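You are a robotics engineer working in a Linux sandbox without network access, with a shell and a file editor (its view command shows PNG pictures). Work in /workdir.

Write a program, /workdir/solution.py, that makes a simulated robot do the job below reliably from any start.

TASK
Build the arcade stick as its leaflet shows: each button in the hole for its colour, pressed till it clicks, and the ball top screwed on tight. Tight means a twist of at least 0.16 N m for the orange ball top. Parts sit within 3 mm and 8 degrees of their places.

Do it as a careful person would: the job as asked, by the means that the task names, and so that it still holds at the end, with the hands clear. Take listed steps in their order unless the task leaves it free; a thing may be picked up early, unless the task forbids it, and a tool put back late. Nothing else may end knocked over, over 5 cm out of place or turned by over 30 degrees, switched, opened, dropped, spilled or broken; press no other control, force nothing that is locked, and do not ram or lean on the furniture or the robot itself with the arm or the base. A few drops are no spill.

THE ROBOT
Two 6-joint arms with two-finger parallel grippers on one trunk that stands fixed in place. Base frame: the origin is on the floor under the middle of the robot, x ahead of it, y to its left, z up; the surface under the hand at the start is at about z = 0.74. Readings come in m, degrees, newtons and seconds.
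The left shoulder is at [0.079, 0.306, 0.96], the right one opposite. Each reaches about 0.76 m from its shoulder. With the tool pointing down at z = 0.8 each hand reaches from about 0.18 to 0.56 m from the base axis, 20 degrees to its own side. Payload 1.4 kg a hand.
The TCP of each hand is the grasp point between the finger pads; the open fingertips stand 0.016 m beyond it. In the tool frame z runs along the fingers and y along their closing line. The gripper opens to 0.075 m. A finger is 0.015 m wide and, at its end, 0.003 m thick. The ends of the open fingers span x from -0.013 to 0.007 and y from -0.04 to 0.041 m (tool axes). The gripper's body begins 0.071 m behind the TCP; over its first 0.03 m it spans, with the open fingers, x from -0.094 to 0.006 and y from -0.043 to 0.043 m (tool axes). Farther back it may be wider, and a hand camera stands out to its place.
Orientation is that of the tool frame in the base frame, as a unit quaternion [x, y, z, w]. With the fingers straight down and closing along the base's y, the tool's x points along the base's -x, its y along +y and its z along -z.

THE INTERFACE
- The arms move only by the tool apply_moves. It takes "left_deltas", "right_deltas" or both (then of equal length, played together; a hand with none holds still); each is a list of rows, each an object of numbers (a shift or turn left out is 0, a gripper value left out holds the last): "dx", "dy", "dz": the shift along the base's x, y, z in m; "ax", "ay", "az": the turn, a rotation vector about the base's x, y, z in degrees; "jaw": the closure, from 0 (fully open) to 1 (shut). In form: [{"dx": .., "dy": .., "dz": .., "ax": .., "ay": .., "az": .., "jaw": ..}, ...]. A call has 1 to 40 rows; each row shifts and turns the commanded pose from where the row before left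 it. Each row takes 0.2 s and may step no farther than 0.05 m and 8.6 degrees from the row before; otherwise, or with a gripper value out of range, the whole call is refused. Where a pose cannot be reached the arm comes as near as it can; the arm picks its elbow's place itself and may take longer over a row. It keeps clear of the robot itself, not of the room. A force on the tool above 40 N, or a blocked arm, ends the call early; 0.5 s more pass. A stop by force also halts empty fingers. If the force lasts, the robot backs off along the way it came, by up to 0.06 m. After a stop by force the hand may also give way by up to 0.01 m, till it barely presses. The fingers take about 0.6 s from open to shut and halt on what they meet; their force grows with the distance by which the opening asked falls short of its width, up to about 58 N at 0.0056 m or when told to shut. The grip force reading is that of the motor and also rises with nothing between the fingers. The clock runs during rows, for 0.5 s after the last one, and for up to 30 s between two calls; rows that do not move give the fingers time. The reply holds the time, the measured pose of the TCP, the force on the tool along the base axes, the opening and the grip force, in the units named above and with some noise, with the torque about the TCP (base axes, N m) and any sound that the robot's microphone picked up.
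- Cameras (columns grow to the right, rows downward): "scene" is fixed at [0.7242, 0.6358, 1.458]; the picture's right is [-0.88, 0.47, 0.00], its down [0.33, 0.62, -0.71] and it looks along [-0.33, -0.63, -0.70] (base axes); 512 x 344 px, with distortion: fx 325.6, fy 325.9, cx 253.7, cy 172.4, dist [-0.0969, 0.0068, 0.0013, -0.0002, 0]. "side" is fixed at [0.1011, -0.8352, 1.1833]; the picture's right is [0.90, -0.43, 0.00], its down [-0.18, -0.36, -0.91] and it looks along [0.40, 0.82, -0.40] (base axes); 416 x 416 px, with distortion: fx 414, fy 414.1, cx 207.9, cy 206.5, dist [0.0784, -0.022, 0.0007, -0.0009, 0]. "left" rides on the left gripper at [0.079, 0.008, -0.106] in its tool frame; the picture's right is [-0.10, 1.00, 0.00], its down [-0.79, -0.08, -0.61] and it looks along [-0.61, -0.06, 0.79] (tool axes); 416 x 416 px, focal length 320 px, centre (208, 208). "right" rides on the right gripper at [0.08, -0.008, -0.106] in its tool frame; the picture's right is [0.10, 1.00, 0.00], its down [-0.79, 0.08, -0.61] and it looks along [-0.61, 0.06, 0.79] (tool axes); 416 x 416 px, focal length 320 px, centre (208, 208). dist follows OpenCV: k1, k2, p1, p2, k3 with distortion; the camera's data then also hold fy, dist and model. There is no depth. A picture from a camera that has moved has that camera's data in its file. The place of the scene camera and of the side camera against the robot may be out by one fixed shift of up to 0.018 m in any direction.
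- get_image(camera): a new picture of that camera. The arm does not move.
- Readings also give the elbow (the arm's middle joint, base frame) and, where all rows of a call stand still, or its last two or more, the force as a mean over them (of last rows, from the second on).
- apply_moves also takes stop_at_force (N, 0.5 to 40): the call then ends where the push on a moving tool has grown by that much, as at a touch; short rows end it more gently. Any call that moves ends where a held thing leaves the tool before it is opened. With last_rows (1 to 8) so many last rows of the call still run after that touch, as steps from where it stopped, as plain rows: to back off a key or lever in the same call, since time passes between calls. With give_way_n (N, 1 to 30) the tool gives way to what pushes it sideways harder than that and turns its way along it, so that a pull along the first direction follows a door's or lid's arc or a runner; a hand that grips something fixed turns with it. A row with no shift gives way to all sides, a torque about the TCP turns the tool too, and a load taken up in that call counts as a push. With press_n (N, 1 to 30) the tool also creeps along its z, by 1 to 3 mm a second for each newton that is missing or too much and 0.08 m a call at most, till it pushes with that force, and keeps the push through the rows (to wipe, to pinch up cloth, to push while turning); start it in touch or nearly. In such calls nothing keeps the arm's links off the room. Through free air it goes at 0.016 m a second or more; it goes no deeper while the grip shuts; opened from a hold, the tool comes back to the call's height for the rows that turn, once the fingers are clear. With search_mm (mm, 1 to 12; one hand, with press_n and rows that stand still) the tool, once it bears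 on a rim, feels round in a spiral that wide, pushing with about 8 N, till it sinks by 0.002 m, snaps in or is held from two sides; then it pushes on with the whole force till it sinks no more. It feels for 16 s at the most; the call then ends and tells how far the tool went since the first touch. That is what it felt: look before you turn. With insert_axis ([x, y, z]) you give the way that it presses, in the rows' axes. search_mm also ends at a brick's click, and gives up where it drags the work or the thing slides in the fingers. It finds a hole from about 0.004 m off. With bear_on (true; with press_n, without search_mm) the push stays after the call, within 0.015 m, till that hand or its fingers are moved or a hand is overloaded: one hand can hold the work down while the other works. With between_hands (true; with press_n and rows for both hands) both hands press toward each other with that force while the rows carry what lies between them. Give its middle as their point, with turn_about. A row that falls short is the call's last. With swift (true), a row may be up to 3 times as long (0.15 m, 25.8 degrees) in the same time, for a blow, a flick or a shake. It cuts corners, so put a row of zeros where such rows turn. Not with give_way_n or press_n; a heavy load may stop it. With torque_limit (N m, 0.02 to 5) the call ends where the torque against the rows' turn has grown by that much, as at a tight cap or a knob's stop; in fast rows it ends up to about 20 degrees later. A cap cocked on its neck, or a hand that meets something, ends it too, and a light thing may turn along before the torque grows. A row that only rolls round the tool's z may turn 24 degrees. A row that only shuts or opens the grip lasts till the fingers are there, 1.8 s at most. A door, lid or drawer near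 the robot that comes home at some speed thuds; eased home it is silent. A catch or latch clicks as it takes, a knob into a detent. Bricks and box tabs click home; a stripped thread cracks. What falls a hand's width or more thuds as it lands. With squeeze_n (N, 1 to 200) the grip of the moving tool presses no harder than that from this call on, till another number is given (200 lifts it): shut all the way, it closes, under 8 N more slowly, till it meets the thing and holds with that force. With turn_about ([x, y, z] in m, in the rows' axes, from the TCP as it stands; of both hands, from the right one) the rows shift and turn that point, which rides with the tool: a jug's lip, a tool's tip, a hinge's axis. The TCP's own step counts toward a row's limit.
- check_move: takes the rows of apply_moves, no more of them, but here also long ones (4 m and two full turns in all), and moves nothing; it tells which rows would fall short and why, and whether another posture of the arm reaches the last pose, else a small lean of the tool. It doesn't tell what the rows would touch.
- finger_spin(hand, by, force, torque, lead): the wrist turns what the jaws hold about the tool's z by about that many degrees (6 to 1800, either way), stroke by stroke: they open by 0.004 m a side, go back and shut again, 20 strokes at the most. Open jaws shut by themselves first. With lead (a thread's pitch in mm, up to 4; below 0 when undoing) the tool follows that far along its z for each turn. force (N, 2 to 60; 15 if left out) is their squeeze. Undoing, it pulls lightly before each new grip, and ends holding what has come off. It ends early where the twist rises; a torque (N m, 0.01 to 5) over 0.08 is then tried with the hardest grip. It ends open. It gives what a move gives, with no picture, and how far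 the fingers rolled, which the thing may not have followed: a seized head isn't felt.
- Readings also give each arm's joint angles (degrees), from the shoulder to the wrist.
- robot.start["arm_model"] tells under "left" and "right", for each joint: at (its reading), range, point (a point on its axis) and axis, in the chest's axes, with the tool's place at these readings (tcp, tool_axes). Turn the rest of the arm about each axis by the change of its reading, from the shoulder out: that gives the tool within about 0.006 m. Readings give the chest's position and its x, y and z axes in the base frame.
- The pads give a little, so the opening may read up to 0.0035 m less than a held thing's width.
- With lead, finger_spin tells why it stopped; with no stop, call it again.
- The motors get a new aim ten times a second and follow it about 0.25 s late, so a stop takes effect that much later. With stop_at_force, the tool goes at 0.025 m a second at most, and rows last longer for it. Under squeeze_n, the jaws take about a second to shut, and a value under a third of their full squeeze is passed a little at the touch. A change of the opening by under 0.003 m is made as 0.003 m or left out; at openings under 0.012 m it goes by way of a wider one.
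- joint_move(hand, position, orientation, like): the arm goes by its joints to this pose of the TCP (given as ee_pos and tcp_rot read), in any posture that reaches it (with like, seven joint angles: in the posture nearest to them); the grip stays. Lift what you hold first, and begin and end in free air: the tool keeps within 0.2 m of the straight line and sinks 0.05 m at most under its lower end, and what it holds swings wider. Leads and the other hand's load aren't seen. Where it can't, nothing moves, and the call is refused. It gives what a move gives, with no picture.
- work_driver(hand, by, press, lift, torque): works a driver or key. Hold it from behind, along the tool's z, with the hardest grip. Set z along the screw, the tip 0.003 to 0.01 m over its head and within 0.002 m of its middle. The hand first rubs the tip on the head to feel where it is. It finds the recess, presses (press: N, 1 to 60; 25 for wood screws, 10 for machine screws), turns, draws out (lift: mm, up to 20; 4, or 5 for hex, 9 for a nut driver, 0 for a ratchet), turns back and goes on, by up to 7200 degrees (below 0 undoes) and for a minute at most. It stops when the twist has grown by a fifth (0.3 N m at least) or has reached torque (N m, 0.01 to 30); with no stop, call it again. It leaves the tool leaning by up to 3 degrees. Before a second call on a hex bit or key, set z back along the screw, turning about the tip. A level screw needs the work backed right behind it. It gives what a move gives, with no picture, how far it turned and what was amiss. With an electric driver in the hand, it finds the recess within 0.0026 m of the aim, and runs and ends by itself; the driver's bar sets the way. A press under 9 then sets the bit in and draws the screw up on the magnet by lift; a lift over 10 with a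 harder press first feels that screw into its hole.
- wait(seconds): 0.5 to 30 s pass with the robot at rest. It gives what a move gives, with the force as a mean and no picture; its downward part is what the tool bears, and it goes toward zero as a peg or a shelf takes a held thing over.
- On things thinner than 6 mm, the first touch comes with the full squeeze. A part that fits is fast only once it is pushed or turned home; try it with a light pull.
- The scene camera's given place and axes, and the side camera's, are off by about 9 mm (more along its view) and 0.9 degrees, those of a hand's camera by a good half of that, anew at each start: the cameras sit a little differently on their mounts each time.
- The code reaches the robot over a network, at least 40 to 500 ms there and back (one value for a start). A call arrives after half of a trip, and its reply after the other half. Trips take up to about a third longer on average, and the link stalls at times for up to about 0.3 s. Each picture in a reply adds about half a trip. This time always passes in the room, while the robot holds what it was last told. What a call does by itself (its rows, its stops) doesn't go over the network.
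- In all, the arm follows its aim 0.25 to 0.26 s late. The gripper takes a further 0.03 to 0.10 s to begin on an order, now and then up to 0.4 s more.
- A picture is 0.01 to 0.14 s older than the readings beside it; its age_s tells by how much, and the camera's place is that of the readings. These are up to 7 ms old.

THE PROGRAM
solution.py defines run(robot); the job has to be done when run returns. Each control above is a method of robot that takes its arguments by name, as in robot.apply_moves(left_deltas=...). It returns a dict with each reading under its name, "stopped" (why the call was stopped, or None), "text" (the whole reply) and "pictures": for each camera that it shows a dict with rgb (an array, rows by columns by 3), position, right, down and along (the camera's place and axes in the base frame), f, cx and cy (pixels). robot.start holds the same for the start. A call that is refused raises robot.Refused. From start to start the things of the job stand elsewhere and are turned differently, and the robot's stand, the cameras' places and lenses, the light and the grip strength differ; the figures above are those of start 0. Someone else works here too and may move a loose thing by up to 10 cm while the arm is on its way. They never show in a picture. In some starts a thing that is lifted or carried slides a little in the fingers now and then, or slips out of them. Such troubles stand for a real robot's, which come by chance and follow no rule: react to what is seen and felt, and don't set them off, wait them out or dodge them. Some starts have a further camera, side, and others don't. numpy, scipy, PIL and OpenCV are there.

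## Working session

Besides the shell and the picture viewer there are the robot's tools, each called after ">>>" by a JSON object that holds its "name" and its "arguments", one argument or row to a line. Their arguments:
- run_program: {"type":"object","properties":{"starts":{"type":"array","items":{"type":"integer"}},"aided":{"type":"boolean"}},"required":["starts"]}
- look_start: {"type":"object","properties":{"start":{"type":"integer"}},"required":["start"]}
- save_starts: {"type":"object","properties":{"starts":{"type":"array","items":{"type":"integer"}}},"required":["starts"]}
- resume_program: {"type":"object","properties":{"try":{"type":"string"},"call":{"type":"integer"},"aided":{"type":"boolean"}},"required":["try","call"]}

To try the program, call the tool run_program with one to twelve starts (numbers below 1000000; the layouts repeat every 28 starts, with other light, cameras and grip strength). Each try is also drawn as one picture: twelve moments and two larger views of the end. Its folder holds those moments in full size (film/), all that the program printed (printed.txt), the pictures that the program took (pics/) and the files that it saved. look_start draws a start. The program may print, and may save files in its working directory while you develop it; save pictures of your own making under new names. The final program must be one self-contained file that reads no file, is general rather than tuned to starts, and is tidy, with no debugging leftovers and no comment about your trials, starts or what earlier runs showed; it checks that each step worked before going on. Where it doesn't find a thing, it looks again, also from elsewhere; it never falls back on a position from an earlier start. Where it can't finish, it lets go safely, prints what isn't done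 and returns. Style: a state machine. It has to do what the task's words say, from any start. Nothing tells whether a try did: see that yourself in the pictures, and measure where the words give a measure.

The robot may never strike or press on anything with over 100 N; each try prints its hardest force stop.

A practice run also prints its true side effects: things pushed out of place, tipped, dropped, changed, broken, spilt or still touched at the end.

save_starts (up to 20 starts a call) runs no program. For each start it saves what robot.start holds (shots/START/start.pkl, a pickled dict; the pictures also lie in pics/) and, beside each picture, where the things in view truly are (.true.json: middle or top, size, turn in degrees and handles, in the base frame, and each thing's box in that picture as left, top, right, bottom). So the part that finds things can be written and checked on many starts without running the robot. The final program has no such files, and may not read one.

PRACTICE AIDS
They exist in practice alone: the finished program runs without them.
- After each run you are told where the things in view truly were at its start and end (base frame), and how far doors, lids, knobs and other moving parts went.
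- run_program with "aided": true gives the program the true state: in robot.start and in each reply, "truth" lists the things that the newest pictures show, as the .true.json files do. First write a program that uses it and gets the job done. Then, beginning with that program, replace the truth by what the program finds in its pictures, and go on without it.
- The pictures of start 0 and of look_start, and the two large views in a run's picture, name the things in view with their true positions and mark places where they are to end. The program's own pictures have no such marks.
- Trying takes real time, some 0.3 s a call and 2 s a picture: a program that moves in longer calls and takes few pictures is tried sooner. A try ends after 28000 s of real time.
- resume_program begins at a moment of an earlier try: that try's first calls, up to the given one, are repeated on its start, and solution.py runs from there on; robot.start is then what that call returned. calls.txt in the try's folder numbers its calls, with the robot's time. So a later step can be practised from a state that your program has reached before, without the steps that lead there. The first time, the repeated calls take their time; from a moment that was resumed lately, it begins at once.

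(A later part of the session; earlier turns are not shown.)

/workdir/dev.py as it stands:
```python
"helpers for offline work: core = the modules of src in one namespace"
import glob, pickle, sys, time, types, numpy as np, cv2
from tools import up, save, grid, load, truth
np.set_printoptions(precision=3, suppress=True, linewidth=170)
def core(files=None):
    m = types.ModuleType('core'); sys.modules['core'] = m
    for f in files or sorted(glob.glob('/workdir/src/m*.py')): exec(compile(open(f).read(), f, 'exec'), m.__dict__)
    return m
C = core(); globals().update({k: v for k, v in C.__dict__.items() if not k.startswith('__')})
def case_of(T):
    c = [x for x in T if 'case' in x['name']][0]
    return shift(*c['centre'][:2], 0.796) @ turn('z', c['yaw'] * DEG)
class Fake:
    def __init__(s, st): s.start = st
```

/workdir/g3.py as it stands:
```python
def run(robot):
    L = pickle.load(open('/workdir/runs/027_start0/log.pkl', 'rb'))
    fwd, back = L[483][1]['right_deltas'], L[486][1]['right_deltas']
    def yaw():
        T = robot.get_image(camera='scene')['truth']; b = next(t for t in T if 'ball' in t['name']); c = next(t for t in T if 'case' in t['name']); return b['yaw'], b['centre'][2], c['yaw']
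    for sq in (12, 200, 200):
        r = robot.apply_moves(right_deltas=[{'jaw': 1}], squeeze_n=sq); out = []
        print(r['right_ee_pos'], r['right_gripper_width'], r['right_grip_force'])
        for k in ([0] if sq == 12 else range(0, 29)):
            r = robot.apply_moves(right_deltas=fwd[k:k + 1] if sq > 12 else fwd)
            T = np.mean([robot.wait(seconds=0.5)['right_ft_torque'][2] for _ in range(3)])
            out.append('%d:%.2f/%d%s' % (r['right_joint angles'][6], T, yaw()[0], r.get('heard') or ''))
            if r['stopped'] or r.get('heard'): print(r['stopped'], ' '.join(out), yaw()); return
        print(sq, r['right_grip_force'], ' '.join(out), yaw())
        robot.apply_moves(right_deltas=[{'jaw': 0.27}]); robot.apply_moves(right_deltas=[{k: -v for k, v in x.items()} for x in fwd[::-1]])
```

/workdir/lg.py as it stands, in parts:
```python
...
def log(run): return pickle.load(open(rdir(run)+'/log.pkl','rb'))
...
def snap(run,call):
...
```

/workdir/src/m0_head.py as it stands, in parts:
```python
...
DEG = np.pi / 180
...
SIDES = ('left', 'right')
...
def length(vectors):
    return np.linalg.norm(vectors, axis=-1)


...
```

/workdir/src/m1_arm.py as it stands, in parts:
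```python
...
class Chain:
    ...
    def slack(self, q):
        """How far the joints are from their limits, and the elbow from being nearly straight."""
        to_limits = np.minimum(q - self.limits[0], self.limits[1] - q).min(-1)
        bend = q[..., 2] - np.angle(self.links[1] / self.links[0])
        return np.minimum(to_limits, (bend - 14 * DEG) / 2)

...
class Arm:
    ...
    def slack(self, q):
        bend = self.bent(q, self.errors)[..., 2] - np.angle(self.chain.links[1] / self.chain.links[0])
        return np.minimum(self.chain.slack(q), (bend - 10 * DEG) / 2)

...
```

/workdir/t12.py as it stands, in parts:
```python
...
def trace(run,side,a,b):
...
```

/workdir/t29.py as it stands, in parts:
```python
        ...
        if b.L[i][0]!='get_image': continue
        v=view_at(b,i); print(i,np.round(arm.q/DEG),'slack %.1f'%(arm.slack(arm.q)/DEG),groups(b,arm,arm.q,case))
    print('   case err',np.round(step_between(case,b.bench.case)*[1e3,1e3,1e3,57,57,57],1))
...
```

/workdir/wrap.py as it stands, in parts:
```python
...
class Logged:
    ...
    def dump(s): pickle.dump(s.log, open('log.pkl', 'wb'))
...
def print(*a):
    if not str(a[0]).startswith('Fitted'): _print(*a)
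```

View /workdir/v/a.png

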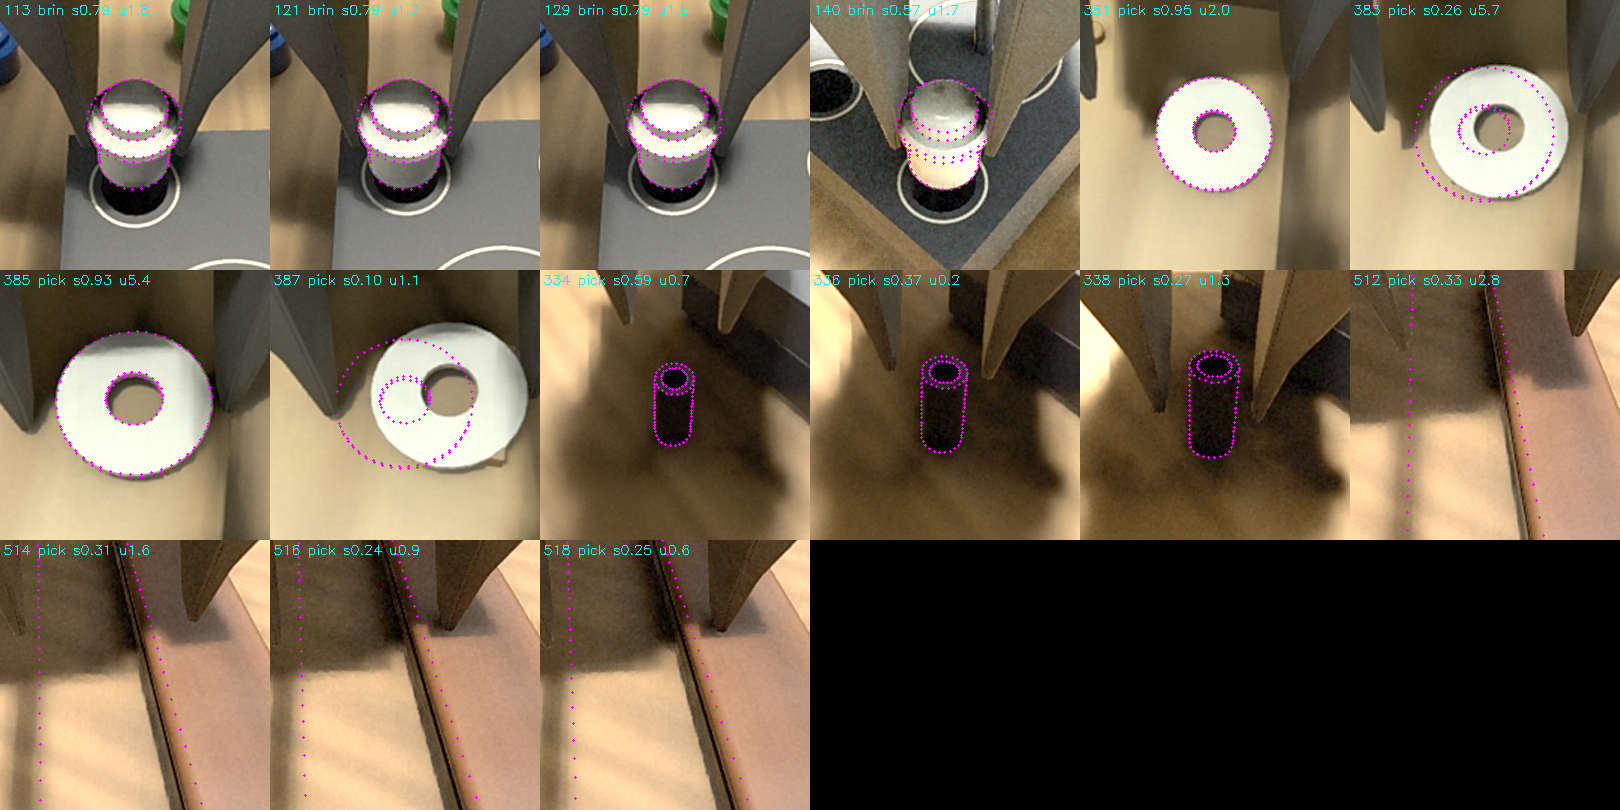

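```bash
cd /workdir && python3 - <<'E'
from lg import *
def J(run,a,b,h):
    L=log(run); B=snap(run,a); arm=B.hands[SIDES.index(h)].arm
    for i in range(a,b):
        r=L[i][2]
        if h+'_joint angles' in r:
            B.link.state.update(r); print(i,r[h+'_joint angles'],'slack %.1f'%(arm.slack(arm.q)/DEG), 'clock %.1f'%r['clock'], len(L[i][1].get(h+'_deltas',[])))
J('034_start23',379,392,'left'); J('034_start20',111,122,'right')
E
sed -n '/^class Chain/,/^class Arm/p' src/m1_arm.py | head -75
```

```text
380 [6.3, 69.3, 0.0, 34.7, 67.5, 82.3, 111.9] slack 3.4 clock 843.4 13
382 [6.0, 76.1, 0.0, 29.1, 66.6, 81.1, 112.2] slack 0.4 clock 846.9 13
384 [6.5, 78.1, 0.0, 29.1, 64.4, 82.1, 112.4] slack 0.4 clock 849.0 7
386 [6.5, 77.4, 0.0, 27.3, 64.9, 81.9, 112.4] slack -0.5 clock 850.3 2
388 [6.4, 77.8, 0.0, 29.7, 65.1, 81.5, 112.4] slack 0.7 clock 851.3 1
389 [6.4, 78.2, 0.0, 27.4, 65.3, 81.9, 112.4] slack -0.5 clock 852.3 1
390 [6.3, 76.3, 0.0, 29.6, 67.7, 81.9, 112.3] slack 1.1 clock 853.3 2
391 [43.8, 27.1, 0.0, 79.5, 50.3, 93.4, 11.6] slack 25.8 clock 861.1 36
111 [10.8, 59.1, 0.0, 45.9, 77.4, 91.1, 102.7] slack 8.9 clock 271.5 23
112 [11.0, 59.0, 0.0, 48.2, 74.9, 91.1, 103.3] slack 10.1 clock 273.3 6
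114 [11.3, 59.8, 0.0, 50.1, 72.2, 90.9, 103.6] slack 11.2 clock 276.2 10
115 [11.2, 60.3, 0.0, 49.1, 73.1, 90.9, 103.4] slack 10.6 clock 284.9 40
116 [11.2, 59.5, 0.0, 50.9, 71.7, 90.6, 103.5] slack 11.5 clock 286.5 5
117 [11.2, 60.0, 0.0, 49.9, 72.5, 90.7, 103.5] slack 11.0 clock 295.1 40
118 [11.1, 60.0, 0.0, 50.0, 72.4, 90.5, 103.4] slack 11.0 clock 296.5 4
119 [11.2, 60.5, 0.0, 44.7, 77.8, 90.5, 103.5] slack 8.5 clock 298.9 9
120 [11.1, 59.4, 0.0, 47.6, 75.0, 90.5, 103.4] slack 9.8 clock 300.1 3
class Chain:
    """The nominal kinematics of an arm. Points in the arm's plane are complex: reach + i height."""

    def __init__(self, start, side):
        model = start['arm_model'][side]
        joints = [0, 1, 3, 4, 5, 6]
        chest = rigid(np.transpose(start['chest axes']), start['chest position'])
        points = carry(chest, np.array(model['point'])[joints])
        sense = np.array([-np.sign(model['axis'][0][2]), 1, 1, 1, 1, 1])
        at = np.array(model['at'])[joints] * sense * DEG
        axis = chest[:3, :3] @ model['axis'][5]
        wrist = points[4] + axis * ((points[5] - points[4]) @ axis)
        self.limits = np.sort(np.array(model['range'])[joints].T * sense * DEG, axis=0)
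        self.base = points[0] * [1, 1, 0]
        flat = carry(turn('z', at[0]), np.vstack([points[1:4], wrist]) - self.base) @ [1, 0, 1j]
        self.shoulder = flat[0]
        self.links = np.diff(flat) * np.exp(1j * np.cumsum(at[1:4]))
        self.first_pose = chest @ rigid(np.transpose(model['tool_axes']), model['tcp'])
        self.hand = -carry(invert(self.first_pose), wrist[None])[0]

    def flat_joints(self, q):
        """The elbow, the forearm's end and the wrist's middle in the arm's plane."""
        return self.shoulder + np.cumsum(self.links * np.exp(-1j * np.cumsum(q[..., 1:4], -1)), -1)

    def joint_places(self, q):
        flat, heading = self.flat_joints(q), -q[..., :1]
        return self.base + np.stack([flat.real * np.cos(heading), flat.real * np.sin(heading),
                                     flat.imag], -1)

    def forward(self, q):
        return (rigid(np.eye(3), self.joint_places(q)[..., 2, :]) @ turn('z', -q[..., 0])
                @ turn('y', q[..., 1:4].sum(-1) - np.pi) @ turn('x', q[..., 4] - np.pi / 2)
                @ turn('z', q[..., 5]) @ FINGERS_DOWN @ shift(*self.hand))

    def inverse(self, pose):
        """The joint angles for a pose; out of reach, those of the stretched arm."""
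        wrist = pose[..., :3, 3] - pose[..., :3, :3] @ self.hand - self.base
        q1 = -np.arctan2(wrist[..., 1], wrist[..., 0])
        m = turn('z', q1) @ pose @ FINGERS_DOWN
        total = np.arctan2(m[..., 0, 2], m[..., 2, 2]) + np.pi
        q5 = np.pi / 2 - np.arcsin(np.clip(m[..., 1, 2], -1, 1))
        q6 = np.arctan2(m[..., 1, 0], m[..., 1, 1])
        upper, fore, last = self.links
        span = length(wrist[..., :2]) + 1j * wrist[..., 2] - last * np.exp(-1j * total)
        span = span - self.shoulder
        bend = (abs(span) ** 2 - abs(upper) ** 2 - abs(fore) ** 2) / (2 * abs(upper * fore))
        q3 = np.angle(fore / upper) + np.arccos(np.clip(bend, -1, 1))
        q2 = np.angle((upper + fore * np.exp(-1j * q3)) / span)
        return np.stack([q1, q2, q3, total - q2 - q3, q5, q6], -1)

    def slack(self, q):
        """How far the joints are from their limits, and the elbow from being nearly straight."""
        to_limits = np.minimum(q - self.limits[0], self.limits[1] - q).min(-1)
        bend = q[..., 2] - np.angle(self.links[1] / self.links[0])
        return np.minimum(to_limits, (bend - 14 * DEG) / 2)

    def gravity(self, q):
        """Rough torques (N m) of the arm's weight on its joints 2 to 5."""
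        elbow, forearm, wrist = np.moveaxis(self.flat_joints(q).real, -1, 0)
        lean, roll = q[..., 1:4].sum(-1), q[..., 4]
        hand = wrist + 0.069 * np.sin(lean) * np.sin(roll)
        joints = [self.shoulder.real, elbow, forearm]
        masses = [(1.0, (joints[0] + elbow) / 2), (0.9, (elbow + forearm) / 2),
                  (0.4, (forearm + wrist) / 2), (1.05, hand)]
        torques = [sum(m * (r - joints[k]) for m, r in masses[k:]) for k in range(3)]
        return 9.81 * np.stack(torques + [-1.05 * 0.069 * np.cos(lean) * np.cos(roll)], -1)


# What lies between an arm's readings and its true pose: a step of its base, offsets of its six
# joints, the give of joints 2 to 5 per N m, and a step of its camera on the tool.
BASE, OFFSETS, GIVE, MOUNT = slice(0, 6), slice(6, 12), slice(12, 16), slice(16, 22)
ERROR_MEAN = np.r_[0, 0, 0, 0, -0.9 * DEG, 0, np.zeros(6),
                   np.array([0.05, 0.02, 0.33, 0.65]) * DEG, np.zeros(6)]
ERROR_SPREAD = np.r_[[4 * MM] * 3, np.array([0.25, 0.4, 0.4]) * DEG,
                     np.array([0.4, 0.5, 0.4, 3.3, 1.8, 3.0, 0.02, 0.04, 0.12, 0.15]) * DEG,
```

```bash
cd /workdir && cat > t47.py <<'E'
from lg import *
rows=[]
for d in sorted(glob.glob('runs/03[0134]_start*')):
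    run=d.split('/')[-1]; L=log(run); last={}
    states={}
    for l in open(d+'/trace.txt'):
        w=l.split()
        if '-' in w[0]:
            a,b=map(int,w[0].split('-'))
            for i in range(a+1,b+1): states[i]=w[1]
    for i,(n,k,r) in enumerate(L):
        if n=='apply_moves' and 'left_ee_pos' in r:
            h='left' if 'left_deltas' in k else 'right'; R=k[h+'_deltas']; dd=np.array([sum(x[c] for x in R) for c in ('dx','dy','dz')])
            p=np.array(r[h+'_ee_pos'])
            if h in last and not r['stopped']: rows.append((run,i,states.get(i),h,len(R),length(dd)*1e3,length(p-last[h]-dd)*1e3,length(np.array(r[h+'_wrist_force'])),r[h+'_joint angles']))
            last[h]=p
        elif 'left_ee_pos' in r: last={h:np.array(r[h+'_ee_pos']) for h in SIDES}
pickle.dump(rows,open('rows.pkl','wb'))
P=[r for r in rows if r[2] in('pick','study','calibrate','look_around','search') and r[4]>1]
E_=np.array([r[8][3] for r in P]); F=np.array([r[7] for r in P]); M=np.array([r[6] for r in P])
for a,b in zip([20,26,28,30,32,34,37,40,45,50,60,80],[26,28,30,32,34,37,40,45,50,60,80,180]):
    k=(E_>=a)&(E_<b)
    if k.any(): print(a,b,k.sum(),'F',np.percentile(F[k],[50,90,100]).round(1),'miss',np.percentile(M[k],[50,90,100]).round(1))
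for r in sorted(P,key=lambda r:r[8][3])[:42]: print(r[0],r[1],r[2],r[4],'%.0f %.1f F%.1f'%r[5:8],r[8])
E
python3 t47.py
```

```text
26 28 1 F [7.3 7.3 7.3] miss [15.1 15.1 15.1]
28 30 5 F [ 2.4 15.4 23.9] miss [ 3.3 34.7 53.4]
30 32 11 F [1.6 2.6 3.9] miss [ 2.5  8.9 10.3]
32 34 14 F [1.7 3.1 3.8] miss [2.3 2.9 5.4]
34 37 78 F [2.  3.5 4.1] miss [ 2.1  5.4 10.3]
37 40 194 F [2.  3.7 4.9] miss [ 2.3  5.5 17.4]
40 45 404 F [1.9 3.6 4.5] miss [ 2.7  6.1 10.4]
45 50 477 F [1.5 3.3 5.3] miss [ 2.4  6.1 15.6]
50 60 579 F [1.5 3.1 4.6] miss [ 2.9  6.  12.6]
60 80 1191 F [1.5 2.7 4.6] miss [ 2.3  4.8 12.5]
80 180 3722 F [ 1.1  1.9 16.5] miss [ 1.8  4.  51.2]
034_start23 386 pick 2 3 15.1 F7.3 [6.5, 77.4, 0.0, 27.3, 64.9, 81.9, 112.4]
031_start25 422 pick 7 19 53.4 F23.9 [15.8, 80.1, 0.0, 28.0, 19.3, 44.3, -39.9]
034_start23 382 pick 13 32 2.7 F2.4 [6.0, 76.1, 0.0, 29.1, 66.6, 81.1, 112.2]
034_start23 384 pick 7 16 3.3 F2.6 [6.5, 78.1, 0.0, 29.1, 64.4, 82.1, 112.4]
034_start33 532 pick 6 49 6.6 F2.0 [-0.9, 72.2, 0.0, 29.3, 75.7, 104.7, 80.7]
033_start25 432 pick 8 20 2.2 F0.9 [21.9, 84.3, 0.0, 29.6, 16.9, 62.1, -21.2]
031_start25 564 pick 2 4 1.2 F0.9 [21.7, 83.8, 0.0, 30.2, 17.5, 61.6, -21.3]
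031_start13 180 pick 7 18 1.2 F2.6 [26.2, 80.2, 0.0, 30.5, 22.3, 89.9, 0.3]
034_start9 255 pick 6 17 1.3 F1.0 [2.8, 84.3, 0.0, 30.6, 8.8, 90.3, 2.1]
034_start33 522 pick 40 132 2.5 F0.4 [-0.9, 70.7, 0.0, 30.9, 75.1, 104.5, 80.4]
034_start41 396 pick 8 20 2.5 F1.1 [6.7, 80.1, 0.0, 30.9, 57.4, 66.2, 113.6]
034_start9 434 pick 2 2 1.4 F2.1 [22.2, 82.5, 0.0, 30.9, 17.9, 62.5, -22.4]
030_start5 575 pick 6 50 8.9 F1.9 [-0.5, 71.8, 0.0, 31.1, 73.7, 105.2, 80.4]
034_start33 222 pick 4 9 0.3 F2.0 [7.5, 74.9, 0.0, 31.2, 49.8, 89.2, 0.8]
031_start25 562 pick 6 17 3.4 F1.6 [21.5, 83.6, 0.0, 31.4, 16.8, 61.5, -21.4]
034_start33 220 pick 4 13 10.3 F3.9 [7.5, 73.8, 0.0, 31.7, 49.4, 89.4, 0.8]
034_start41 402 pick 6 50 7.2 F0.7 [5.8, 75.2, 0.0, 31.8, 62.6, 66.3, 112.7]
030_start5 565 pick 38 124 2.4 F2.5 [-0.6, 70.5, 0.0, 32.0, 74.0, 104.7, 80.8]
031_start13 404 pick 9 21 2.6 F1.9 [17.3, 76.3, 0.0, 32.0, 45.4, 90.2, 0.7]
034_start41 398 pick 2 3 2.3 F0.7 [6.9, 79.8, 0.0, 32.4, 56.3, 66.3, 113.8]
031_start13 406 pick 2 3 1.8 F3.3 [17.1, 76.0, 0.0, 32.5, 44.7, 89.9, 0.3]
034_start41 394 pick 14 33 1.8 F1.3 [6.1, 77.4, 0.0, 32.5, 59.1, 66.4, 112.9]
033_start19 350 pick 2 5 1.3 F3.8 [5.3, 76.1, 0.0, 32.8, 39.3, 91.1, -2.1]
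034_start9 432 pick 6 18 1.7 F1.6 [22.1, 81.8, 0.0, 32.8, 16.8, 62.4, -22.5]
033_start14 390 pick 6 51 2.6 F1.2 [26.8, 70.0, 0.0, 32.9, 70.8, 99.5, -108.2]
033_start27 383 pick 2 3 2.9 F2.6 [41.3, 80.8, 0.0, 33.0, 20.0, 117.5, 24.3]
034_start41 179 pick 8 20 0.9 F1.7 [26.2, 78.9, 0.0, 33.2, 20.4, 89.8, 0.6]
030_start6 144 pick 7 17 1.9 F1.3 [51.8, 74.8, 0.0, 33.3, 40.8, 87.9, 2.3]
031_start25 448 pick 12 34 5.4 F2.0 [15.8, 78.7, 0.0, 33.5, 23.0, 45.2, -41.6]
033_start16 578 pick 15 36 2.3 F1.5 [-20.0, 73.4, 0.0, 33.5, 57.3, 85.5, -7.4]
034_start33 226 pick 6 47 2.9 F1.6 [7.6, 68.9, 0.0, 33.5, 54.1, 89.3, 0.8]
031_start24 159 pick 6 16 1.1 F0.6 [21.9, 81.2, 0.0, 34.0, 15.7, 60.1, -20.1]
033_start21 713 study 2 1 1.1 F4.1 [-42.6, 64.7, 0.0, 34.0, 83.5, 112.0, 72.6]
033_start24 208 pick 8 20 1.1 F1.4 [12.5, 76.2, 0.0, 34.0, 36.4, 91.8, -1.6]
034_start41 392 pick 37 107 3.4 F3.1 [5.8, 73.0, 0.0, 34.0, 61.8, 66.4, 112.3]
034_start23 105 pick 7 17 1.5 F3.1 [17.5, 74.9, 0.0, 34.1, 42.4, 88.9, 3.8]
033_start19 348 pick 8 19 4.3 F1.0 [5.2, 75.7, 0.0, 34.2, 38.8, 91.2, -2.1]
030_start5 567 pick 12 30 3.3 F1.1 [-0.9, 72.3, 0.0, 34.3, 70.0, 105.2, 80.7]
031_start17 547 pick 6 50 10.2 F1.0 [-17.8, 70.7, 0.0, 34.3, 73.3, 90.7, 95.1]
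031_start25 474 pick 13 36 1.4 F1.0 [15.8, 78.9, 0.0, 34.4, 22.2, 45.2, -41.5]
033_start10 493 pick 6 50 10.3 F1.8 [-2.4, 70.4, 0.0, 34.5, 67.5, 92.5, -7.1]
030_start5 563 study 25 90 3.6 F2.9 [-20.0, 65.6, 0.0, 34.7, 78.9, 53.8, -90.2]
```

```bash
cd /workdir && ls && wc -l src/*.py && cat gb.sh g2.py
```

```text
W.pkl
col.pkl
dev.py
e10.py
e11.py
e12.py
e6.py
e7.py
e8.py
e9.py
ed.py
g1.py
g2.py
g3.py
gb.sh
lab.py
lb.sh
lg.py
old
p1.py
p2.py
p3.py
p4.py
p5.py
pics
rows.pkl
runs
shots
solution.py
src
start0
sv.py
t1.py
t10.py
t11.py
t12.py
t13.py
t14.py
t15.py
t16.py
t17.py
t18.py
t19.py
t20.py
t21.py
t22.py
t23.py
t24.py
t25.py
t26.py
t27.py
t28.py
t29.py
t30.py
t31.py
t32.py
t33.py
t34.py
t35.py
t36.py
t37.py
t38.py
t39.py
t40.py
t41.py
t42.py
t43.py
t44.py
t45.py
t46.py
t47.py
t5.py
t6.py
t7.py
t8.py
t9.py
tools.py
tr.py
tt.py
v
wrap.py
   188 src/m0_head.py
   287 src/m1_arm.py
   332 src/m2_see.py
   254 src/m2b_parts.py
    70 src/m2c_search.py
   294 src/m3_plan.py
    94 src/m4_bench.py
   385 src/m4b_find.py
   329 src/m5_hand.py
   357 src/m6_builder.py
  2590 total
cd /workdir; cat src/m*.py wrap.py $1 > solution.py && python3 -c "import solution"
def main(R):
    b = Builder(R); b.run(); return b
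```

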